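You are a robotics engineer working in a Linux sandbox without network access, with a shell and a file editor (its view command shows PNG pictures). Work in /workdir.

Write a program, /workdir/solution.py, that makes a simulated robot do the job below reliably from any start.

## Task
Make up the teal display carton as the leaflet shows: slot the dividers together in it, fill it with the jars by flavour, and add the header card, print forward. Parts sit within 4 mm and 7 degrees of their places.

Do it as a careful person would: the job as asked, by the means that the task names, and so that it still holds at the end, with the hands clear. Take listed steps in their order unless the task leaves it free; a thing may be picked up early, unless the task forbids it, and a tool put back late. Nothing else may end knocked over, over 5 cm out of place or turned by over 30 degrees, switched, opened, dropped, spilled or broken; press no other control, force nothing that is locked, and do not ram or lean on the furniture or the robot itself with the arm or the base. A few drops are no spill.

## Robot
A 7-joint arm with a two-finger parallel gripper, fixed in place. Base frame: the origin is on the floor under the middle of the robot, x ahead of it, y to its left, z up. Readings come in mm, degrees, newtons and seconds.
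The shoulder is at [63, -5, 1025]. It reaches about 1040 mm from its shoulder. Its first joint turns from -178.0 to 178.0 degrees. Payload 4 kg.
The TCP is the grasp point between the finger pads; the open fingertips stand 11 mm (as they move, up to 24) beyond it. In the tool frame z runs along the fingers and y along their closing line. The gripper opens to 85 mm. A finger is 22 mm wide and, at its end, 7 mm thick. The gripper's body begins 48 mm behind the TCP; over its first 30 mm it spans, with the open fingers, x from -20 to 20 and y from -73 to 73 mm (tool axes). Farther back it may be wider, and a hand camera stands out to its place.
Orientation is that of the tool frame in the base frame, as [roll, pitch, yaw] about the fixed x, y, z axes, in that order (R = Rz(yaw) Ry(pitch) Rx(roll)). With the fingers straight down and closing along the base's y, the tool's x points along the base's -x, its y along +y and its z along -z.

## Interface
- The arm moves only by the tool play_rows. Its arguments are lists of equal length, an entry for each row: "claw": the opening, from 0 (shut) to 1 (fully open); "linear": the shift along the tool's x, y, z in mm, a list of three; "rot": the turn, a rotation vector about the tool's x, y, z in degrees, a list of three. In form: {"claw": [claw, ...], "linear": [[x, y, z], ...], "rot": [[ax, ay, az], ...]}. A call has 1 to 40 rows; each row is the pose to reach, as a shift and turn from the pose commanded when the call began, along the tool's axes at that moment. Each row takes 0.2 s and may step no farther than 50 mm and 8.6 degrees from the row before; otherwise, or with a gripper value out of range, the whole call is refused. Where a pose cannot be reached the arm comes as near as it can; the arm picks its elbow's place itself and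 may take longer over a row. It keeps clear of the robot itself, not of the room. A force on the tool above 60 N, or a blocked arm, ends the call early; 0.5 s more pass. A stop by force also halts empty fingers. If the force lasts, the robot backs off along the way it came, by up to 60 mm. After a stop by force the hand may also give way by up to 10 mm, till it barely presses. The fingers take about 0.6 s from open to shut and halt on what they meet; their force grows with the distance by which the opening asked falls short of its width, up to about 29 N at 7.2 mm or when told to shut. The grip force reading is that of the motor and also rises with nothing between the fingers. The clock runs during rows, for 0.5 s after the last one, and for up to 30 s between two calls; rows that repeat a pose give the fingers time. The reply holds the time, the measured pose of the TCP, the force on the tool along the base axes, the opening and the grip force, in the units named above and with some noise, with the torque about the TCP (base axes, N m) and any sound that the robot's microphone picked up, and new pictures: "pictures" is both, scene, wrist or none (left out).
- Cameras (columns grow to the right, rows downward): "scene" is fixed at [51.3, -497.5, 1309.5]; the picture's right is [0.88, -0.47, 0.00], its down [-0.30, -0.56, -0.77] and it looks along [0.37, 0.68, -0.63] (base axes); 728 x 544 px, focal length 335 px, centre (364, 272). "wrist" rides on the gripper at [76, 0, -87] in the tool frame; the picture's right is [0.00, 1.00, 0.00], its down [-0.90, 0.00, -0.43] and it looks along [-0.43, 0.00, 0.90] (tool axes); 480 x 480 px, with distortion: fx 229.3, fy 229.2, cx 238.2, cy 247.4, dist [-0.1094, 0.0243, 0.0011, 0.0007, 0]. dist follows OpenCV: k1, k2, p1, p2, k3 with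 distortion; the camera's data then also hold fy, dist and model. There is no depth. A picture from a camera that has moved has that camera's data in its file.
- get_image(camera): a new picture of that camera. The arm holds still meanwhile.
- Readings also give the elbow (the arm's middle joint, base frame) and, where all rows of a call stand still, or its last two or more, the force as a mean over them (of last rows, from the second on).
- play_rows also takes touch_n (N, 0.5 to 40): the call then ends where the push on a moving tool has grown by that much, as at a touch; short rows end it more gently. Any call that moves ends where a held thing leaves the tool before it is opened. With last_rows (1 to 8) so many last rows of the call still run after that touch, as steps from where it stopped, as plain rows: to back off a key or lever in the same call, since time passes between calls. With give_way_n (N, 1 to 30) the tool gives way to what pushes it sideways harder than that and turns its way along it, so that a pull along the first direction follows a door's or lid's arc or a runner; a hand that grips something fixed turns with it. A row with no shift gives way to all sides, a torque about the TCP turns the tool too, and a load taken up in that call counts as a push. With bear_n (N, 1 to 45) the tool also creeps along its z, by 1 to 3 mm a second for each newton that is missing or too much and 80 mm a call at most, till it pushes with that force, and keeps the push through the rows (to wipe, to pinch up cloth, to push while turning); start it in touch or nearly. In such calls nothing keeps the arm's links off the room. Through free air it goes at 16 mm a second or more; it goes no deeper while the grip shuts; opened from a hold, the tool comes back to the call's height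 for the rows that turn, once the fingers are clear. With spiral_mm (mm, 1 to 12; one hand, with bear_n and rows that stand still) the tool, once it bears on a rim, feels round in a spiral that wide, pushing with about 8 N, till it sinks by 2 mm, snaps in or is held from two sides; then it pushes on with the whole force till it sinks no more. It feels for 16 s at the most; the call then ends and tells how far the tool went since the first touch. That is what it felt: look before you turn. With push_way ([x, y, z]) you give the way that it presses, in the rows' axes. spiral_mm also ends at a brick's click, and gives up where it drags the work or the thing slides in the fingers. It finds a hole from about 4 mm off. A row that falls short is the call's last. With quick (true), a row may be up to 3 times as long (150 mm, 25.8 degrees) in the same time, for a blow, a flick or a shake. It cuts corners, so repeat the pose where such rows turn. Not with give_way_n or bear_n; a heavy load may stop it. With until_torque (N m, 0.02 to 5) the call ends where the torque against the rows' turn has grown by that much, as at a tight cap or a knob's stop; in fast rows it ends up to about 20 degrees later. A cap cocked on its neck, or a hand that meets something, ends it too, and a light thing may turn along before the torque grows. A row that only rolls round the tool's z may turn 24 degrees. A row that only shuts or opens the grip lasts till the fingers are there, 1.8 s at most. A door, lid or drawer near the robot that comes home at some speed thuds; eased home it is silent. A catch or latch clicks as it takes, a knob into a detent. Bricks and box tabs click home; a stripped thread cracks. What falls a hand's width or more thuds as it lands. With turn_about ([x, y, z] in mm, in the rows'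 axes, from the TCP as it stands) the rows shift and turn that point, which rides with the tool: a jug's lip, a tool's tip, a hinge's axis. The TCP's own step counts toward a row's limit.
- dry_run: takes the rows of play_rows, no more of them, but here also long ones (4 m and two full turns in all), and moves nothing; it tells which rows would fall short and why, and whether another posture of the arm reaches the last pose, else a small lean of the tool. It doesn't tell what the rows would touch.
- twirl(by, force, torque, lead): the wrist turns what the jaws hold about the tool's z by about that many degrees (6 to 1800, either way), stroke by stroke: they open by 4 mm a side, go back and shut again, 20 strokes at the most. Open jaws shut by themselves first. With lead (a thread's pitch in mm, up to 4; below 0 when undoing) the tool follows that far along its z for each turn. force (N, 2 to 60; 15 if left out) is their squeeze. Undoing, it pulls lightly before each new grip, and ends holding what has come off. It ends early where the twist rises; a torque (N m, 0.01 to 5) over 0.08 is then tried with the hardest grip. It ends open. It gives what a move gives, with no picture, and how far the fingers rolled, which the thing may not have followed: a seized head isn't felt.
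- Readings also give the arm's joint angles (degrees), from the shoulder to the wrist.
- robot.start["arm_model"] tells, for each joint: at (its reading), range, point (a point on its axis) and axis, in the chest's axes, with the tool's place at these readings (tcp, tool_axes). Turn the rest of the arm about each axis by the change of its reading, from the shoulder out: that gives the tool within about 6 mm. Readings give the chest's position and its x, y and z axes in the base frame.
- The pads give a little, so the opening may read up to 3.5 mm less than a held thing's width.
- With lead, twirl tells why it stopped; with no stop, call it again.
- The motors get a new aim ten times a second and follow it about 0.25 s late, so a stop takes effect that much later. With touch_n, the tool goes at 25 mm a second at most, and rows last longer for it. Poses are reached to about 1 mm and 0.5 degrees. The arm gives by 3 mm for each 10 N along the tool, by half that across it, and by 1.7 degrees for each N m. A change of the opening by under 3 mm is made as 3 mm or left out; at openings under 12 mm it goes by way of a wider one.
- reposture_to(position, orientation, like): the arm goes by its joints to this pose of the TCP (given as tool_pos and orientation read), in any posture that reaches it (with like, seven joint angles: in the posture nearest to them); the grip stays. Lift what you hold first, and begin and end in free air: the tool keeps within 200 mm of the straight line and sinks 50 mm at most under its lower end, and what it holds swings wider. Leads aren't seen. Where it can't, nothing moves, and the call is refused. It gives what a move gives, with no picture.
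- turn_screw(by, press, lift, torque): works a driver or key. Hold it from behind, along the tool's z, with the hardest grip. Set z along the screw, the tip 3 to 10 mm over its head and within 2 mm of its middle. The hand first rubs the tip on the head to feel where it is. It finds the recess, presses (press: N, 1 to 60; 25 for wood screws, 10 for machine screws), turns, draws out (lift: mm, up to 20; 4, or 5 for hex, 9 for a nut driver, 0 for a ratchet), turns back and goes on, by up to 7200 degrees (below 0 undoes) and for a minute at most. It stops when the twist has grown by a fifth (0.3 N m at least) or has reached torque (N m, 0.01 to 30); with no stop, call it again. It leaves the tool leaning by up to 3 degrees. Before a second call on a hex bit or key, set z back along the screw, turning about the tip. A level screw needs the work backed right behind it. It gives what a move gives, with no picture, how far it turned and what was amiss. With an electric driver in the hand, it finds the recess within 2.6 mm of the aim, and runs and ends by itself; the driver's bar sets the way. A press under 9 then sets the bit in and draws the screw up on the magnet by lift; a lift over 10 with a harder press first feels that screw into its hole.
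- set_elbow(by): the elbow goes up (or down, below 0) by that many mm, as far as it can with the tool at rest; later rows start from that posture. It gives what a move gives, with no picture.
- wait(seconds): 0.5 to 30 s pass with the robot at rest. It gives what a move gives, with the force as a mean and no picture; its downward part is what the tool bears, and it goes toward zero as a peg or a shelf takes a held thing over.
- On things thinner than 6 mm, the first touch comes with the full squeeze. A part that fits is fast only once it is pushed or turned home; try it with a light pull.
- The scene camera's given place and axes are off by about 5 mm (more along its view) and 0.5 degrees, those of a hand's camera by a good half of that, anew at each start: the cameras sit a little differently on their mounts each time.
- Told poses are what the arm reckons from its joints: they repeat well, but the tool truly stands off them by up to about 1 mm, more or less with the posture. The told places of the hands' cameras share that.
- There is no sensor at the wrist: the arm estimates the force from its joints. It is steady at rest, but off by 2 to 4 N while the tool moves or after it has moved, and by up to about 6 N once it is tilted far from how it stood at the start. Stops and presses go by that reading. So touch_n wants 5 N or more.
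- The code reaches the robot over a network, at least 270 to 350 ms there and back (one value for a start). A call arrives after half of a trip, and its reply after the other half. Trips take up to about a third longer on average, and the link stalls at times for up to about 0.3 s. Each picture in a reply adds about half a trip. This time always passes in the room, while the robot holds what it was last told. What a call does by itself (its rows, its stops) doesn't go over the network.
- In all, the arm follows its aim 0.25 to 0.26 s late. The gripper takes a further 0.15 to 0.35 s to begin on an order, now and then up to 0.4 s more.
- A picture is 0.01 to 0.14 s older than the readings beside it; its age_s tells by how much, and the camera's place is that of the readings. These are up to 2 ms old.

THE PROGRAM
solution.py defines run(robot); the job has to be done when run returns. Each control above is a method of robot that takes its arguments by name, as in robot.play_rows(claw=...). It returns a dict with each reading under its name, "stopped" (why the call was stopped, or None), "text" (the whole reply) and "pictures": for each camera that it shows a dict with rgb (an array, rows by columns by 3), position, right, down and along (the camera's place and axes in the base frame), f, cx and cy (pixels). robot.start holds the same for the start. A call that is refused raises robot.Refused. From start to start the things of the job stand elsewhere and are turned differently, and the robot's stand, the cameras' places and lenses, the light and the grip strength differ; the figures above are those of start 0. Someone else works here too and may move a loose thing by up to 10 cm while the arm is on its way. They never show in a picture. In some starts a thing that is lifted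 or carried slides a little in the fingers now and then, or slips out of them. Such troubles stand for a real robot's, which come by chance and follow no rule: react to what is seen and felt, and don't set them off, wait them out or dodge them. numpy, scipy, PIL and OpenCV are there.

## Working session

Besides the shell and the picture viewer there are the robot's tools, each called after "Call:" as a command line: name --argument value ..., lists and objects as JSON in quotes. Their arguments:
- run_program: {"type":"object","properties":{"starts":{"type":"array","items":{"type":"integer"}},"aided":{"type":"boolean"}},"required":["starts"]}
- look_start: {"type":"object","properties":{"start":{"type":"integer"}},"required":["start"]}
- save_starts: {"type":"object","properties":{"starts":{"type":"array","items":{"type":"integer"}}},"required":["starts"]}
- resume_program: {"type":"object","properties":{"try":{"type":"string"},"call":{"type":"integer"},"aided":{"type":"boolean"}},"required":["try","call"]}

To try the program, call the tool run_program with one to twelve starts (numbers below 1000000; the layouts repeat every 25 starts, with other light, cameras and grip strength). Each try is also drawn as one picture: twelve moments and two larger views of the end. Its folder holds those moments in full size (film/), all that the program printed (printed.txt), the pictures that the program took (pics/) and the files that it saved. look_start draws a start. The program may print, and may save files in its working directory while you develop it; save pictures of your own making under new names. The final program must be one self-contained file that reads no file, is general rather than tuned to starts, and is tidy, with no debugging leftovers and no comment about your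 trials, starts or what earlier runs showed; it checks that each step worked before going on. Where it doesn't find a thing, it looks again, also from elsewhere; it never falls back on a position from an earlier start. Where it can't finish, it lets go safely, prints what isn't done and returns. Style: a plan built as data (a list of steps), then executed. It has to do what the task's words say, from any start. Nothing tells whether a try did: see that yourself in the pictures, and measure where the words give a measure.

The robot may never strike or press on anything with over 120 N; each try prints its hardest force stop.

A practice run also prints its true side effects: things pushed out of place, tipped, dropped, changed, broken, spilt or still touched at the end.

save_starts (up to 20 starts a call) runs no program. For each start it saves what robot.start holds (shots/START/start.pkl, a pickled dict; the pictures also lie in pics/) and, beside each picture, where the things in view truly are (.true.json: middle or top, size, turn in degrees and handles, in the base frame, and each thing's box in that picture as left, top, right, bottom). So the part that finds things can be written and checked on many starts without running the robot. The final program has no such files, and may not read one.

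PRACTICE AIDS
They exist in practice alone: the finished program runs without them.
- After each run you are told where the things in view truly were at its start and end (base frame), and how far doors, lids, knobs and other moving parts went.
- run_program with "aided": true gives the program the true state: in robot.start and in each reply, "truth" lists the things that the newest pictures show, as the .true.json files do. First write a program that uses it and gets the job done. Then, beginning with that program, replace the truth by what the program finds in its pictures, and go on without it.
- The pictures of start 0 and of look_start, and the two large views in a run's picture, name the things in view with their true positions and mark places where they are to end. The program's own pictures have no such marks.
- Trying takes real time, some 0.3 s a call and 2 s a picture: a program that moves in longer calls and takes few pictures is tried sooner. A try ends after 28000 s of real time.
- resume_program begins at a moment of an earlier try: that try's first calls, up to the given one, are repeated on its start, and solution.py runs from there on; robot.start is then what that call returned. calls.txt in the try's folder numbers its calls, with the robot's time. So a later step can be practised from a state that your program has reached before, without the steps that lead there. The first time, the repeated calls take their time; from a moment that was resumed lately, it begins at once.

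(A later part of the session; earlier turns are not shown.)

```bash
cd /workdir && ls && wc -l src/* && cat src/g_packing.py
```

```text
build.py
dev
pics
runs
shots
solution.py
src
src_v1
src_v2
src_v3
src_v4
src_v5
src_v6
start0
  121 src/a_geometry.py
  144 src/b_things.py
  537 src/c_vision.py
  182 src/d_arm.py
  175 src/e_planning.py
  264 src/f_looking.py
  449 src/g_packing.py
   59 src/z_debug.py
 1931 total
# ------------------------------------------------------------------ packing

@dataclass
class Slot:
    """How a card is fed into a slot, one corner after the other."""
    depth: float
    span: float     # between the two corners
    sway: float     # each corner sways sideways so far as it advances, until it catches
    entry: tuple    # the first corner advances between two places, given as (along, height, skew of the card),
    push: float     # and is then pushed so far against its end of the slot, to make room for the second
    snag: float     # a corner that is pushed up with this force has stayed on the rim
    flat: tuple     # a place beside the slot that bears the whole card

    def frame(self, along, first, second):
        """The card's frame from the slot's mouth, with each corner given as (across, height)."""
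        (across, height), (yaw, cant) = np.add(first, second) / 2, np.degrees(np.subtract(second, first) / self.span)
        return pose((along, across, height), yaw, cant)

    def swaying(self, start, end, swings):
        count = 8 * swings + 1 if self.sway else 5
        return list(zip(self.sway * np.sin(np.arange(count) * np.pi / 4), np.linspace(start, end, count)))

    def first_corner(self):
        (lead, height, skew), end = self.entry
        path = ([(0, (lead, z, skew)) for z in np.arange(6, height, -3)] + self.swaying(*self.entry, 8)
                + [(0, place) for place in np.linspace(end, (-self.push, -6, 0), 8)])
        return [self.frame(x, (y, z), (y + aside, z + 11)) for y, (x, z, aside) in path]

    def second_corner(self, along):
        """It sinks slowly, for a corner that presses on the rim drags the light carton along as it sways."""
        sinking = self.swaying((along, 3), (along - self.push / 5, -2.7), 22)
        return ([self.frame(x, (0, -6), (y, z)) for y, (x, z) in sinking]
                + [self.frame(along, (0, z), (0, z)) for z in (-6, -7.5, -9)])


SLOTS = {"brown": Slot(ENTRY, 174, 1.7, ((8.5, -7, 22), (-2, -7, 22)), 5, 3.3, (0, -4.5, 0)),
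         "white": Slot(ENTRY, 164, 0.0, ((4, 2.5, 0), (4, -5, 0)), 3, 3.3, (9, 8, 0)),
         "header": Slot(ENTRY, 160, 3.2, ((6, 2.5, 0), (6, -3.5, 0)), 3, 5.0, (0, -4, 0))}
BLOCK_SLOT = Slot(BLOCK[2] - BLOCK_FLOOR, BLOCK[0], 3.2, ((0, 2.5, 0), (0, -3.5, 0)), 0, 6.0, (0, 6, 0))
ATTEMPTS = 9


class Packer(Scout):
    """Carries out the steps of the plan."""

    def __init__(self, robot):
        super().__init__(robot)
        self.taken = None           # the part that was picked up and is not yet set down, as it stood before
        self.jams = 0               # how often it has failed to go in
        self.block_drawn = False

    # Gripping and letting go.

    def rise(self, height, look=False):
        self.arm.move(self.arm.within_reach(raised(self.arm.aim, height)), step=10, look=look)
        self.check_hold()

    def height_over(self, hand):
        return origin(self.arm.hand)[2] - origin(hand)[2]

    def grasp(self, hand, part):
        """Comes down on a part from above and shuts the fingers on it."""
        arm, width, opening = self.arm, part.size[1], self.arm.claw
        if not arm.lower(hand):
            self.rise(50)
            raise Setback(f"the fingers met something on their way to the {part.name}")
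        arm.grip(0.0)
        dbg('grasp', part.name, arm.opening)  #dbg
        if not max(width - 5, 1.0) < arm.opening < width + 2.5:
            self.let_go(opening)
            raise Setback(f"the fingers did not shut on the {part.name}")

    def let_go(self, opening, look=False):
        self.arm.grip(opening)
        self.held = None
        self.rise(90 if look else 50, look)

    def leave_packed(self, goal, opening):
        """Lets go of a part in the carton and makes sure that it is in its place."""
        self.let_go(opening, look=True)
        self.bench.contents.append(goal)
        if not self.shown_packed(goal) and self.not_packed([goal]):
            self.bench.contents.remove(goal)
            raise Setback(f"the {goal.name} is not in its place")
        self.taken = None

    def put_back(self):
        """Sets the held part down in the block or on the table."""
        arm, bench, part = self.arm, self.bench, self.taken
        if part.kind in CARDS:
            self.stow_card(SPARE_SLOTS if part.kind == "header" else [upright(part.seat)])
            return
        hand = part.seat @ inverse(self.held.seat)
        self.travel(raised(hand, JAR[2] + HOVER))
        arm.lower(raised(hand, -5), force=6)
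        self.check_hold()
        self.let_go(JAR_OPENING)
        (bench.jars if part.seat[2, 2] > 0.99 else bench.strays).append(part)
        self.taken = None

    # Cards.

    def card_view(self, card):
        self.arm.claw = CARD_OPENING
        top = apply(self.bench.block @ card.seat, Z * (card.size[2] - 15))
        return self.inspect(top, yaw_of(self.bench.block) + np.array([90, 120, 60]), (22, 14), 230)

    def grasp_card(self, card, holder, seats, solids):
        """Measures a card in the block and grips it in a way that also suits one of the seats of a holder."""
        arm, bench = self.arm, self.bench
        side = self.card_view(card)
        self.sight_block([side], card)
        grip = card_placing(arm, holder, seats, card_grips(arm, bench, card), solids)
        if grip.hand is None:
            raise Setback(f"the {card.name} is out of reach")
        above = card.size[2] + 38 - origin(grip.hand)[2]
        self.sight_block([side, self.travel(raised(bench.block @ card.seat @ grip.hand, above), look=True)], card)
        self.grasp(bench.block @ card.seat @ grip.hand, card)
        return grip

    def pick_card(self, kind, holder, seats):
        """Draws a card out of the block."""
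        arm, bench, card = self.arm, self.bench, self.bench.card(kind)
        grip = self.grasp_card(card, holder, seats, bench.solids(card))
        hand = inverse(bench.block @ card.seat) @ arm.hand
        self.held = Part(kind, inverse(pose(origin(hand) * (1, 0, 1), angles(grip.hand)[0], angles(hand)[1])))
        self.taken, self.jams = card, 0
        bench.stock.remove(card)
        straight = bench.block @ upright(card.seat) @ grip.hand
        arm.play(arm.line(arm.aim, straight, 4) + arm.line(straight, raised(straight, 2 * BLOCK_SLOT.depth), 8))
        self.check_hold()

    def bring_card(self, holder, seats, slot):
        """Carries the held card over the handiest of a holder's seats, which it returns, and takes a picture."""
        grip = card_placing(self.arm, holder, seats, [Grip(0, inverse(self.held.seat))], self.bench.solids())
        if grip.hand is None:
            raise Setback(f"the place for the {self.held.name} is out of reach")
        self.travel(raised(holder @ grip.seat @ grip.hand, slot.depth + HOVER + SAG), look=True)
        dbg('HELD', self.held.kind, self.arm.hand @ self.held.seat @ pose(Z * self.held.size[2] / 2))  #dbg
        return grip.seat

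    def square_card(self, seat, slot, force=11):
        """Presses the held card's edge down beside a slot, which squares it and tells how far it has slid in the fingers."""
        hand = raised(seat, slot.depth) @ pose(slot.flat) @ inverse(self.held.seat)
        self.arm.lower(raised(hand, -10), step=2, force=force)
        self.check_hold()
        slid = self.height_over(hand)
        dbg('squared', slid)  #dbg
        self.rise(10 - min(slid, 0), look=True)
        if slid < -4:
            self.jams += 1
            raise Jam(f"the {self.held.name} sits askew in the fingers")
        self.held.seat = self.held.seat @ pose(-Z * slid)
        if self.held.kind != "header":
            fit = fit_card(self.arm.view, self.held.solid(self.arm.hand))
            self.held.seat = self.held.seat @ (fit.frame if fit.share > 0.7 else pose())

    def feed(self, seat, slot, frames, unloaded, look=False):
        """Takes the held card through frames at a slot's mouth.  Tells whether it went freely."""
        arm = self.arm
        path = [raised(seat, slot.depth) @ frame @ inverse(self.held.seat) for frame in frames]
        went = arm.play(arm.line(arm.aim, path[0], 3, 1) + path, look, touch_n=11)
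        self.check_hold()
        dbg('fed', arm.push - unloaded)  #dbg
        return went and arm.push - unloaded < slot.snag + 0.5 * self.jams

    def slot_in(self, locate, slot):
        """Feeds the held card into a slot.  Tells whether it went home.  locate gives the seat from the latest picture."""
        arm, unloaded = self.arm, self.arm.push
        if self.jams:
            slot = replace(slot, sway=max(slot.sway, 1.7) * (-1) ** self.jams, push=1.5 * slot.push)
        self.square_card(locate(), slot)
        seat = locate()
        if self.feed(seat, slot, slot.first_corner(), unloaded, look=True):
            seat = locate(-max(slot.push - 1.5, 0) * seat[:3, 0])
            along = origin(inverse(seat) @ arm.aim @ self.held.seat)[0]
            dbg('along', along)  #dbg
            if along < 2.2 and self.feed(seat, slot, slot.second_corner(min(along, -slot.push / 5)), unloaded):
                arm.feel(raised(seat @ inverse(self.held.seat), -3.5), force=10)
                self.check_hold()
        dbg('slot_in short', self.held.kind, self.height_over(seat @ inverse(self.held.seat)))  #dbg
        return -1.6 < self.height_over(seat @ inverse(self.held.seat)) < 3

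    def back_out(self, seat, slot):
        self.jams += 1
        self.rise(slot.depth + HOVER - self.height_over(seat @ inverse(self.held.seat)))
        raise Jam(f"the {self.held.name} did not go in")

    def wedged(self):
        """Whether the carton comes along when the held divider is lifted a little.  If so, it is set down again."""
        self.rise(15, look=True)
        view, carton = self.arm.view, self.bench.carton
        stayed, lifted = fit_carton(view, carton, self.in_the_way()), fit_carton(view, raised(carton, 11), self.in_the_way(), rise=4)
        dbg('wedged', stayed.share, lifted.share, origin(lifted.frame)[2] - self.bench.table)  #dbg
        if lifted < stayed or origin(lifted.frame)[2] < self.bench.table + 4:
            return False
        self.arm.feel(raised(self.arm.aim, -15))
        return True

    def press_home(self, seat):
        """Lets go of a divider that is wedged in the carton and presses its ends down with shut fingers."""
        arm, bench = self.arm, self.bench
        self.let_go(CARD_OPENING)
        arm.grip(0.0)
        for along in (-CELL, CELL, -CELL):
            hand = min((bench.carton @ seat @ pose((along, 0, ENTRY), yaw, tilt) @ pose(Z * fingertip(0))
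                        for tilt in (0, 15, -15, 30, -30) for yaw in (0, 180)),
                       key=lambda hand: hand_cost(arm, hand, 60, hand_points(0), bench.solids(), -10))
            self.travel(raised(hand, 60))
            arm.lower(raised(hand, -3), force=12)

    def add_card(self, goal):
        """A jam may turn a card in the fingers too far for the carton's narrow rim, so it is then squared on the block."""
        bench, slot = self.bench, SLOTS[goal.kind]
        if not self.held:
            self.pick_card(goal.kind, bench.carton, seats_of(goal))
        elif self.jams:
            seat = self.bring_card(bench.block, [upright(self.taken.seat)], BLOCK_SLOT)
            self.square_card(bench.block @ seat, BLOCK_SLOT, force=17)
        seat = self.bring_card(bench.carton, seats_of(goal), slot)
        if not self.slot_in(lambda *pushed: self.sight_carton(*pushed) @ seat, slot):
            if goal.kind == "header" or not self.wedged():
                self.back_out(bench.carton @ seat, slot)
            self.press_home(seat)
        self.leave_packed(goal, CARD_OPENING)

    def stow_card(self, slots):
        """Stands the held card in one of the block's slots."""
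        bench, kind = self.bench, self.held.kind
        seat = self.bring_card(bench.block, slots, BLOCK_SLOT)
        if not self.slot_in(lambda *pushed: bench.block @ seat, BLOCK_SLOT):
            self.back_out(bench.block @ seat, BLOCK_SLOT)
        self.let_go(CARD_OPENING)
        bench.stock.append(Part(kind, seat))
        self.taken = None

    def set_header_aside(self):
        """Moves the header to the front of the block: next to it the hand has no room over the last divider."""
        if not self.held:
            if origin(self.bench.card("header").seat)[1] < -BLOCK_PITCH / 2:
                return
            self.pick_card("header", self.bench.block, SPARE_SLOTS)
        self.stow_card(SPARE_SLOTS)

    def draw_block(self):
        """Where the header is out of reach, draws the block a little nearer by the divider in its middle."""
        arm, bench = self.arm, self.bench
        pull, turn = (0, 0) if self.block_drawn else block_draw(arm, bench)
        dbg('block_draw', pull, turn)  #dbg
        if not pull:
            return
        card, path = bench.card("white"), block_path(bench.block, pull, turn)
        grip = self.grasp_card(card, path[-1], [card.seat], [])
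        self.block_drawn = True
        arm.play([block @ card.seat @ grip.hand for block in path], touch_n=12)
        block = arm.hand @ inverse(card.seat @ grip.hand)
        bench.block = pose((*origin(block)[:2], bench.table), yaw_of(block))
        self.let_go(CARD_OPENING)

    def dropped_home(self, goal):
        """Whether a card stands in its place.  From right above, both sides of a divider's top edge have to show."""
        if self.not_packed([goal]):
            return False
        if goal.kind == "header":
            return True
        divider = goal.solid(self.bench.carton)
        top = apply(divider.frame, Z * ENTRY)
        view = self.inspect(top, self.arm.azimuth(top) + np.array([0, 45, -45]), [0], 240)
        return fit_card(view, divider, self.in_the_way()).share > 0.7

    def find_card(self, goal):
        """Looks for a card that has left the fingers: in the block, then in its place in the carton."""
        bench, lost = self.bench, self.taken
        view = self.card_view(lost)
        cards = [Part(lost.kind, slot) for slot in bench.empty_slots()]
        shares = [fit_block([view], bench.block, bench.stock + [card], [])[2][-1] for card in cards]
        dbg('find_card', np.array(shares))  #dbg
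        if max(shares) > 0.6:
            bench.stock.append(cards[int(np.argmax(shares))])
        elif goal and self.dropped_home(goal):
            bench.contents.append(goal)
        else:
            raise Setback(f"the {lost.name} has fallen where it cannot be picked up")

    # Jars.

    def grasp_jar(self, jar, hand, opening, holder=np.eye(4)):
        """Measures a standing jar from close by and grips it.  Returns its frame."""
        self.arm.claw = JAR_OPENING
        above, top = raised(holder @ jar.seat @ hand @ pose(-15 * X), 55), apply(holder @ jar.seat, Z * JAR[2])
        shift = self.lid_shift(self.travel(above, look=True), jar, holder)
        if shift is None:
            shift = self.lid_shift(self.inspect(top, yaw_of(above) + np.array([60, -60]), (8, 20), 220), jar, holder)
            if shift is None:
                raise Setback(f"the {jar.name} is not where it was")
            self.travel(above)
        if opening != JAR_OPENING:
            self.arm.grip(opening)
        self.grasp(pose(shift) @ holder @ jar.seat @ hand, jar)
        return pose(shift) @ holder @ jar.seat

    def pick_jar(self, goal):
        arm, bench = self.arm, self.bench
        for opening in (JAR_OPENING, JAR_RELEASE):
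            grips = {jar: jar_grip(arm, bench, jar, goal, opening) for jar in bench.jars if jar.kind == goal.kind}
            jar = min(grips, key=grips.get, default=None)
            if jar and np.isfinite(grips[jar].cost):
                jar.seat = self.grasp_jar(jar, grips[jar].hand, opening)
                self.held, self.taken = Part(jar.kind, inverse(grips[jar].hand)), jar
                bench.jars.remove(jar)
                return
        raise Setback(f"no {goal.name} is within reach")

    def right_jar(self, jar, rooms):
        """Takes a stray jar to a free spot, if the hand finds one of the given amounts of room.  Tells whether it did."""
        arm, bench = self.arm, self.bench
        self.sight_stray(jar)
        grip = next((grip for room in rooms if (grip := rescue_grip(arm, bench, jar, room)).hand is not None), None)
        dbg('rescue', *([grip.cost, grip.hand, jar.seat @ grip.hand, grip.seat, grip.seat @ grip.hand] if grip else []))  #dbg
        if grip is None:
            return False
        arm.claw = STRAY_OPENING
        self.travel(raised(jar.seat @ grip.hand, JAR[2]))
        self.grasp(jar.seat @ grip.hand, jar)
        self.held, self.taken = Part(jar.kind, inverse(grip.hand)), Part(jar.kind, grip.seat)
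        bench.strays.remove(jar)
        self.put_back()
        return True

    def right_jars(self, goal):
        """Rights the stray jars.  One that is hemmed in, and neither needed yet nor in the way, may wait for more room."""
        bench, waiting = self.bench, []
        for _ in range(ATTEMPTS):
            for jar in [jar for jar in bench.strays if jar not in waiting]:
                needed = jar.kind == goal.kind and all(other.kind != goal.kind for other in bench.jars)
                if not self.right_jar(jar, (1, -4, -10) if needed or bench.on_carton(jar) else (1,)):
                    waiting.append(jar)
        if any(map(bench.on_carton, bench.strays)):
            raise Setback("a jar lies on the carton where it cannot be gripped")

    def add_jar(self, goal):
        arm, bench = self.arm, self.bench
        if not self.held:
            self.right_jars(goal)
            self.pick_jar(goal)
        hold = inverse(self.held.seat)
        hand = goal.seat @ pose(yaw=jar_placing(arm, bench, goal, hold)[1]) @ hold
        self.travel(raised(bench.carton @ hand, JAR[2] + HOVER), look=True)
        dbg('HELD', self.held.kind, self.arm.hand @ self.held.seat @ pose(Z * self.held.size[2] / 2))  #dbg
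        arm.lower(raised(self.sight_carton() @ hand, -1.5))
        self.check_hold()
        short = self.height_over(bench.carton @ hand)
        dbg('jar short', short)  #dbg
        if short > HOVER:
            self.rise(JAR[2] + HOVER - short)
            self.put_back()
            raise Jam(f"the {goal.name} did not go in")
        self.leave_packed(goal, JAR_RELEASE)

    # The carton.

    def drag_carton(self, shift):
        """Slides the filled carton over the table by its middle jar."""
        arm, bench = self.arm, self.bench
        jar = min((part for part in bench.contents if part.kind in COLUMNS), key=lambda p: np.linalg.norm(origin(p.seat)))
        hold = jar_hold(6)
        yaw = best_heading(arm, bench.carton @ jar.seat, hold, np.arange(0, 360, 7.5), JAR_RELEASE, bench.solids(jar), -1)[1]
        self.grasp_jar(jar, pose(yaw=yaw) @ hold, JAR_RELEASE, bench.carton)
        start = arm.hand
        arm.feel(pose(shift + 2 * unit(shift) + Z) @ arm.aim, force=20)
        moved = (origin(arm.hand) - origin(start)) * (1, 1, 0) - 2 * unit(shift)
        arm.move(pose(-2 * unit(shift) - Z) @ arm.aim)
        bench.carton, self.drift = pose(moved) @ bench.carton, self.drift + moved
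        self.let_go(JAR_RELEASE)
        self.check_display()

    def draw_carton(self):
        shift = carton_draw(self.arm, self.bench)
        dbg('carton_draw', shift)  #dbg
        if shift.any():
            self.drag_carton(shift)

    def return_carton(self):
        dbg('drift', self.drift)  #dbg
        if np.linalg.norm(self.drift) > 30:
            self.drag_carton(-self.drift)

    # Steps.

    def take_stock(self, goal):
        """Finds out afresh where things are.  A part may have fallen right into its place."""
        bench = self.bench
        if self.held and self.held.kind in CARDS:
            self.relocate_carton(origin(bench.carton))
            return
        if self.held:
            self.put_back()
        self.withdraw()
        self.survey()
        if self.taken and self.taken.kind in CARDS:
            self.find_card(goal)
        self.taken = None
        for jar in list(bench.strays):
            if goal and gap(jar.seat, bench.carton @ goal.seat)[0] < 10 and not self.not_packed([goal]):
                bench.strays.remove(jar)
                bench.contents.append(goal)

    def do(self, step):
        """Tries a step until it has worked.  Tells whether it has."""
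        dbg('=====', step.text)  #dbg
        unsure = False
        for attempt in range(ATTEMPTS):
            self.aside = 25 * np.sin(2.4 * attempt)
            try:
                if unsure and self.bench.block is not None:
                    self.take_stock(step.part)
                if step.part not in self.bench.contents:
                    getattr(self, step.action)(*[step.part] if step.part else [])
                return True
            except (Setback, self.robot.Refused) as setback:
                print(f"Could not {step.text}: {setback}")
                unsure = not isinstance(setback, Jam)
        return False

    def lay_down(self):
        """Lets go of the held part as low as it can over the freest spot on the table."""
        arm, bench = self.arm, self.bench
        spot = origin(bench.free_spots()[0])
        with suppress(Setback):
            self.travel(arm.within_reach(pose(spot + Z * 270, arm.azimuth(spot))))
        arm.lower(raised(arm.aim, bench.table + 30 - origin(arm.aim)[2]), force=6)
        self.let_go(JAR_RELEASE)

    def stand_down(self):
        """Sets down whatever is still held and takes the hand clear."""
        for set_down in (self.put_back, self.put_back, self.lay_down):
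            with suppress(Setback, self.robot.Refused):
                if self.held:
                    set_down()
        self.rise(max(self.bench.table + 320 - origin(self.arm.aim)[2], 0))


def run(robot):
    robot = Recorder(robot)  #dbg
    packer = Packer(robot)
    undone = list(itertools.dropwhile(packer.do, PLAN))
    packer.stand_down()
    print("Not done: " + "; ".join(step.text for step in undone) if undone else "The display is made up.")
```

```bash
cd /workdir && cat src/a_geometry.py src/b_things.py src/d_arm.py
```

```text
"""Makes up the drink mix display: dividers, jars by flavour, header card.

Lengths are in mm and angles in degrees.  A pose is a 4 x 4 matrix.  The frame of
a thing has its origin in the middle of its foot, x to its right, y to its back.
"""
import itertools
from contextlib import suppress
from copy import copy
from dataclasses import dataclass, field, replace

import cv2
import numpy as np
from scipy.ndimage import gaussian_filter1d, maximum_filter
from scipy.optimize import least_squares, linear_sum_assignment
from scipy.spatial.transform import Rotation


# ----------------------------------------------------------------- geometry

X, Y, Z = np.eye(3)


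def wrap(angle):
    return (angle + 180.0) % 360.0 - 180.0


def unit(v):
    return v / np.maximum(np.linalg.norm(v, axis=-1, keepdims=True), 1e-9)


def heading(angle):
    a = np.radians(angle)
    return np.stack([np.cos(a), np.sin(a), np.zeros_like(a)], -1)


def bearing(v):
    return float(np.degrees(np.arctan2(v[1], v[0])))


def pose(place=(0, 0, 0), yaw=0.0, tilt=0.0, lean=0.0):
    """A frame turned about z, then leant about its x, then with its x tilted up."""
    (ca, ct, cl), (sa, st, sl) = (f(np.radians([yaw, tilt, lean])) for f in (np.cos, np.sin))
    frame = np.eye(4)
    frame[:3, :3] = (np.array([[ca, -sa, 0], [sa, ca, 0], [0, 0, 1]])
                     @ np.array([[1, 0, 0], [0, cl, -sl], [0, sl, cl]])
                     @ np.array([[ct, 0, -st], [0, 1, 0], [st, 0, ct]]))
    frame[:3, 3] = place
    return frame


def angles(frame):
    """The yaw, tilt and lean of a frame."""
    yaw, lean, dip = Rotation.from_matrix(frame[:3, :3]).as_euler("ZXY", degrees=True)
    return np.array([yaw, -dip, lean])


def origin(frame):
    return frame[:3, 3]


def yaw_of(frame):
    return bearing(frame[:3, 0])


def inverse(frame):
    return np.linalg.inv(frame)


def apply(frame, points):
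    return np.asarray(points, float) @ frame[:3, :3].T + origin(frame)


def raised(frame, height):
    return pose(Z * height) @ frame


def turn_of(frame):
    return Rotation.from_matrix(frame[:3, :3]).as_rotvec(degrees=True)


def twist(shift, turn):
    frame = pose(shift)
    frame[:3, :3] = Rotation.from_rotvec(turn, degrees=True).as_matrix()
    return frame


def gap(a, b):
    """The distance and the angle between two poses."""
    step = inverse(a) @ b
    return np.linalg.norm(origin(step)), np.linalg.norm(turn_of(step))


@dataclass(eq=False)
class Solid:
    """A box standing on its frame's origin, with its upright edges rounded."""
    frame: np.ndarray
    size: tuple
    rounding: float = 0.0

    def distance(self, points):
        half = np.array(self.size) / 2
        local = np.abs((points - origin(self.frame)) @ self.frame[:3, :3] - Z * half[2]) - half
        x, y, z = local[..., 0] + self.rounding, local[..., 1] + self.rounding, local[..., 2]
        side = np.hypot(np.maximum(x, 0), np.maximum(y, 0)) + np.minimum(np.maximum(x, y), 0) - self.rounding
        return np.hypot(np.maximum(side, 0), np.maximum(z, 0)) + np.minimum(np.maximum(side, z), 0)


def room_at(points, solids):
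    """The distance from each point to the nearest solid."""
    return np.min([solid.distance(points) for solid in solids], 0)


def clearance(points, solids, ample=30.0):
    """The least distance between points and solids, as far as it is less than ample."""
    least = ample
    for solid in solids:
        low = points[points[:, 2] < origin(solid.frame)[2] + solid.size[2] + ample]
        least = solid.distance(low).min(initial=least)
    return least


# --------------------------------------------------------- things and plan

TABLE = 740.0                   # nominal height of the table top
CARTON = (186.0, 184.0, 54.0)
CARTON_FLOOR = 4.0
CELL = 57.0                     # pitch of the cells
GRID_Y = -4.0                   # middle of the cells in the carton
INSIDE = 84.0                   # half the width of the carton's inside
HEADER_Y = 86.0                 # the slot in the back wall
SLOT = 4.0                      # width of grooves and slots
BLOCK = (100.0, 200.0, 22.0)    # the slotted block that holds the cards
BLOCK_PITCH, BLOCK_FLOOR = 41.0, 6.0
JAR = (50.0, 50.0, 84.0)
LID_RADIUS = 24.0
CARDS = {"brown": (178.0, 3.0, 50.0), "white": (166.0, 3.0, 50.0), "header": (160.0, 3.0, 150.0)}
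KIT = ("brown", "brown", "white", "white", "header")    # in the block, front to back
LID_HUES = {"orange": 38.0, "lemon": 57.0, "guava": 123.0}
HUE_RANGES = {"orange": (24, 52), "lemon": (45, 77), "guava": (85, 160)}


def block_slot(index):
    return pose((0, (index - 2) * BLOCK_PITCH, BLOCK_FLOOR))


def leaning(seat, lean):
    """A card's frame in the block, leant about the middle of its slot."""
    middle = Z * (BLOCK[2] - BLOCK_FLOOR) / 2
    return seat @ pose(middle, lean=lean) @ pose(-middle)


def upright(seat):
    return leaning(seat, -angles(seat)[2])


@dataclass(eq=False)
class Part:
    """A card or a jar, with its frame in whatever holds it: the block, the carton, the hand or the table."""
    kind: str
    seat: np.ndarray

    @property
    def size(self):
        return CARDS.get(self.kind, JAR)

    @property
    def name(self):
        return f"{self.kind} {'card' if self.kind in CARDS else 'jar'}"

    @property
    def middle(self):
        return apply(self.seat, Z * self.size[2] / 2)

    def solid(self, holder=np.eye(4)):
        return Solid(holder @ self.seat, self.size, 0.0 if self.kind in CARDS else JAR[0] / 2)


@dataclass
class Step:
    """A line of the plan: what it says, the Packer's method that does it and the part as it ends in the carton."""
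    text: str
    action: str
    part: Part = None


def packed(kind, x, y, yaw=0.0):
    return Part(kind, pose((x, y, CARTON_FLOOR), yaw))


ROWS = {"back": GRID_Y + CELL, "middle": GRID_Y, "front": GRID_Y - CELL}
COLUMNS = {"orange": -CELL, "lemon": 0.0, "guava": CELL}
SPARE_SLOTS = [block_slot(0), block_slot(1)]
HEADER = packed("header", 0, HEADER_Y)

PLAN = [
    Step("find the carton", "measure_carton"),
    Step("find the cards and the jars", "survey"),
    Step("slot in the back brown divider", "add_card", packed("brown", 0, GRID_Y + CELL / 2)),
    Step("slot in the front brown divider", "add_card", packed("brown", 0, GRID_Y - CELL / 2)),
    Step("bring the header within reach", "draw_block"),
    Step("slot in the left white divider", "add_card", packed("white", -CELL / 2, GRID_Y, 90)),
    Step("set the header aside to make room for the hand", "set_header_aside"),
    Step("slot in the right white divider", "add_card", packed("white", CELL / 2, GRID_Y, 90)),
    *(Step(f"put the {flavour} jar in the {row} row", "add_jar", packed(flavour, x, y))
      for row, y in ROWS.items() for flavour, x in COLUMNS.items()),
    Step("check the jars", "check_display"),
    Step("bring the header's slot within reach", "draw_carton"),
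    Step("add the header card, print forward", "add_card", HEADER),
    Step("put the carton back", "return_carton"),
    Step("check the display", "check_display"),
]


@dataclass
class Bench:
    """Where the things were last seen."""
    carton: np.ndarray = None
    block: np.ndarray = None
    stock: list = field(default_factory=lambda: [Part(kind, block_slot(k)) for k, kind in enumerate(KIT)])
    jars: list = field(default_factory=list)        # standing on the table
    strays: list = field(default_factory=list)      # jars that have come to rest in any other way
    spots: list = field(default_factory=list)       # where the jars stood at first
    contents: list = field(default_factory=list)

    @property
    def table(self):
        return TABLE if self.carton is None else origin(self.carton)[2]

    def card(self, kind):
        """The foremost card of a kind in the block."""
        return min((card for card in self.stock if card.kind == kind), key=lambda card: origin(card.seat)[1])

    def empty_slots(self):
        return [slot for slot in map(block_slot, range(len(KIT)))
                if all(gap(slot, card.seat)[0] > BLOCK_PITCH / 2 for card in self.stock)]

    def missing(self):
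        """The flavours of the jars that are not accounted for."""
        kinds = [part.kind for part in self.contents + self.jars + self.strays]
        return [flavour for flavour in COLUMNS for _ in range(len(ROWS) - kinds.count(flavour))]

    def on_carton(self, jar):
        return Solid(self.carton, (*CARTON[:2], 300)).distance(jar.middle) < JAR[0] / 3

    def parts(self, without=None):
        groups = ((self.carton, self.contents), (self.block, self.stock), (np.eye(4), self.jars + self.strays))
        return [part.solid(holder) for holder, parts in groups if holder is not None
                for part in parts if part is not without]

    def walls(self):
        wide, deep, tall = CARTON
        side, back, front = wide / 2 - INSIDE, deep / 2 - GRID_Y - INSIDE, deep / 2 + GRID_Y - INSIDE
        return [Solid(self.carton @ pose((x, y, 0)), (*size, tall)) for x, y, size in (
            ((side - wide) / 2, 0, (side, deep)), ((wide - side) / 2, 0, (side, deep)),
            (0, (deep - back) / 2, (wide, back)), (0, (front - deep) / 2, (wide, front)))]

    def solids(self, without=None):
        return (self.parts(without) + ([] if self.carton is None else self.walls())
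                + ([] if self.block is None else [Solid(self.block, BLOCK)]))

    def free_spots(self, without=None):
        """The spots, those with the most room around them first."""
        return sorted(self.spots, key=lambda spot: -room_at(origin(spot) + Z * 20, self.solids(without)))


# ---------------------------------------------------------------------- arm

# The hand's frame is the tool's turned over: x to the camera's side, z to the wrist.
TURN_OVER = np.diag([1.0, -1.0, -1.0, 1.0])
FULL_OPEN = 85.0
FOLDED = 255.0      # the elbow lets the wrist come no nearer to the shoulder


class Setback(Exception):
    """A step did not work; it may be tried again after a fresh look at the bench."""


class Jam(Setback):
    """A part did not go in; it may be tried again at once."""


def fingertip(opening):
    """How far the fingertips stand beyond the TCP."""
    return np.sqrt(57.15 ** 2 - (opening / 2 - 5) ** 2) - 32.7


def strokes(corners, spacing):
    """Points along the lines from corner to corner."""
    corners = np.asarray(corners, float)
    return np.vstack([np.linspace(a, b, 2 + int(np.linalg.norm(b - a) / spacing)) for a, b in zip(corners, corners[1:])])


def box_points(low, high, spacing):
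    corners = list(itertools.product(*zip(low, high)))
    return np.vstack([strokes(pair, spacing) for pair in itertools.combinations(corners, 2)
                      if np.count_nonzero(np.subtract(*pair)) == 1])


def hand_points(opening):
    """The outline of the fingers, their linkage, the camera and the wrist in the hand's frame."""
    half, tip = opening / 2, fingertip(opening)
    swing = np.radians(33.6) - np.arcsin((half - 5) / 57.15)
    knuckle = (13.5, 38.6 + 31.8 * np.cos(swing), 83.6 - 31.8 * np.sin(swing))
    finger = strokes([(0, half, -tip), (11, half, -tip), (11, half + 7.5, -tip), (0, half + 7.5, -tip),
                      (11, half + 7.5, -tip), (11, half + 8, 32 - tip), (13.5, half + 13, 37 - tip),
                      (13.5, half + 24.5, 45 - tip), knuckle, (13.5, knuckle[1], 100)], 3)
    parts = [finger * (sx, sy, 1) for sx in (-1, 1) for sy in (-1, 1)]
    parts += [box_points(low, high, 6) for low, high in (((58, -22, 78), (104, 22, 122)), ((30, -48, 130), (85, 48, 165)),
                                                         ((-65, -18, 72), (-35, 18, 130)))]
    parts += [heading(np.arange(0, 360, 10)) * radius + Z * z
              for z, radius in ((68, 36), (85, 39), (105, 39), (135, 47), (170, 47), (220, 47), (265, 55), (310, 65))]
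    return np.vstack(parts)


class Arm:
    """Moves the hand to poses in the base frame and keeps the latest readings."""

    def __init__(self, robot):
        self.robot = robot
        model = robot.start["arm_model"]
        joints = np.array(model["point"] + [model["tcp"]], float)
        self.shoulder = np.array(robot.start["chest position"]) + (*joints[0, :2], joints[1, 2])
        self.upper, self.fore, self.neck = (np.linalg.norm(joints[k + 2] - joints[k]) for k in (1, 3, 5))
        self.correction = np.eye(4)
        self.take(robot.start)
        self.aim, self.claw = self.hand, min(self.opening, FULL_OPEN)
        self.mount = inverse(self.hand) @ self.look().told

    def take(self, reply):
        self.reply, self.opening, self.push = reply, reply["opening"], reply["wrist_force"][2]
        self.hand = pose(reply["tool_pos"])
        self.hand[:3, :3] = Rotation.from_euler("xyz", reply["orientation"], degrees=True).as_matrix()
        self.hand = self.hand @ TURN_OVER
        if "wrist" in reply.get("pictures", {}):
            self.view = View(reply["pictures"]["wrist"], self.opening, self.correction)

    def azimuth(self, place):
        return bearing(place - self.shoulder)

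    def wrist(self, hand):
        """The wrist's middle, from the shoulder."""
        return apply(hand, Z * self.neck) - self.shoulder

    def spare_reach(self, hand):
        return self.upper + self.fore - 11 - np.linalg.norm(self.wrist(hand))

    def strain(self, hand):
        """How awkward a pose is with the elbow up; infinite where it is out of reach."""
        spare, wrist = self.spare_reach(hand), self.wrist(hand)
        span = np.linalg.norm(wrist)
        if spare < 0 or span < FOLDED:
            return np.inf
        out = wrist / span
        along = (span ** 2 + self.upper ** 2 - self.fore ** 2) / (2 * span)
        elbow = out * along + unit(Z - out * out[2]) * np.sqrt(self.upper ** 2 - along ** 2)
        forearm = unit(wrist - elbow) @ hand[:3, :3]
        bend, roll = np.degrees(np.arccos(-forearm[2])), abs(bearing(forearm))
        if bend > 114 or roll > 162:
            return np.inf
        return max(0, 30 - spare) / 10 + max(0, 30 - bend) / 4 + max(0, bend - 100) / 7 + (roll / 110) ** 4

    def within_reach(self, hand):
        """The pose, drawn toward the robot as far as is needed to reach it."""
        while self.spare_reach(hand) < 0 and np.linalg.norm(self.wrist(hand)[:2]) > 300:
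            hand = pose(-2 * unit(self.wrist(hand) * (1, 1, 0))) @ hand
        return hand

    def viewpoint(self, target, yaw, slant, distance):
        """The pose that shows a target clear of the fingers, along a line of sight that slants toward yaw."""
        sight = unit(self.mount[:3, :3] @ (0, -0.25, 1))
        hand = pose(yaw=yaw, tilt=slant - np.degrees(np.arcsin(sight[0])))
        return pose(target - apply(hand, origin(self.mount) + sight * distance)) @ hand

    def line(self, start, end, step=40.0, turn=7.5):
        """Poses from start to end, turning the way that keeps the last joint off its stop."""
        ends = []
        for hand in (start, end):
            yaw, tilt, lean = angles(hand)
            outward = self.azimuth(origin(hand))
            ends.append(np.array([*origin(hand), outward + wrap(yaw - outward), tilt, lean]))
        change = ends[1] - ends[0]
        count = int(np.ceil(max(np.linalg.norm(change[:3]) / step, np.linalg.norm(change[3:]) / turn) - 1e-6))
        return [pose(v[:3], *v[3:]) for v in np.linspace(*ends, count + 1)[1:]]

    def play(self, poses, look=False, **options):
        """Goes through the poses, one a row.  Tells whether it got to the last."""
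        poses = list(poses) or [self.aim]
        poses += poses[-1:] * (2 if look else 0)
        for first in range(0, len(poses), 40):
            rows = poses[first:first + 40]
            steps = [TURN_OVER @ inverse(self.aim) @ hand @ TURN_OVER for hand in rows]
            if look and first + 40 >= len(poses):
                options["pictures"] = "wrist"
            self.take(self.robot.play_rows(claw=[self.claw / FULL_OPEN] * len(rows),
                                           linear=[origin(step).tolist() for step in steps],
                                           rot=[turn_of(step).tolist() for step in steps], **options))
            miss = inverse(rows[-1]) @ self.hand
            dbg('      miss', origin(miss), turn_of(miss))  #dbg
            if self.reply["stopped"] or np.linalg.norm(origin(miss)) > 4 or np.linalg.norm(turn_of(miss)) > 2:
                self.aim = self.hand
                return False
            self.aim = rows[-1] @ twist(0.2 * origin(miss), 0.2 * turn_of(miss))
        return True

    def move(self, goal, step=40.0, turn=7.5, **options):
        return self.play(self.line(self.aim, goal, step, turn), **options)

    def feel(self, goal, force=8.0, **options):
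        """A slow move that ends at a touch."""
        return self.move(goal, step=4.0, turn=2.0, touch_n=force, **options)

    def lower(self, goal, step=4.0, force=8.0):
        """Goes over a goal and slowly down to it, ending at a touch."""
        over = raised(goal, origin(self.aim)[2] - origin(goal)[2])
        return self.play(self.line(self.aim, over, 4.0, 2.0) + [over] + self.line(over, goal, step), touch_n=force)

    def grip(self, opening, look=False):
        self.claw = opening
        self.play([self.aim] * 2, look)

    def look(self):
        self.view = View(self.robot.get_image(camera="wrist")["pictures"]["wrist"], self.opening, self.correction)
        return self.view

    def contorted(self):
        joints = self.reply["joint angles"]
        return abs(joints[2]) > 60 or joints[5] < 0

    def raise_elbow(self):
        """Brings the elbow back up where it has swung far to one side."""
        out, elbow = unit(self.wrist(self.hand)), np.array(self.reply["elbow"]) - self.shoulder
        swung, up = elbow - out * (elbow @ out), unit(Z - out * out[2])
        if unit(swung) @ up < 0.8 and abs(self.reply["joint angles"][6]) < 110:
            self.take(self.robot.set_elbow(by=float(np.linalg.norm(swung) * up[2] - swung[2])))

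    def face(self, azimuth):
        """Takes the ready posture: elbow up, hand high and the last joint in mid range."""
        ready = pose(self.shoulder + heading(azimuth) * 400 + Z * 65, azimuth)
        turned = Rotation.from_matrix((ready @ TURN_OVER)[:3, :3]).as_euler("xyz", degrees=True)
        try:
            self.take(self.robot.reposture_to(position=origin(ready).tolist(), orientation=turned.tolist(),
                                              like=[azimuth, 15, 0, 80, 0, 85, 0]))
            self.aim = ready if gap(ready, self.hand)[0] < 2 else self.hand
        except self.robot.Refused:
            self.move(ready)
```

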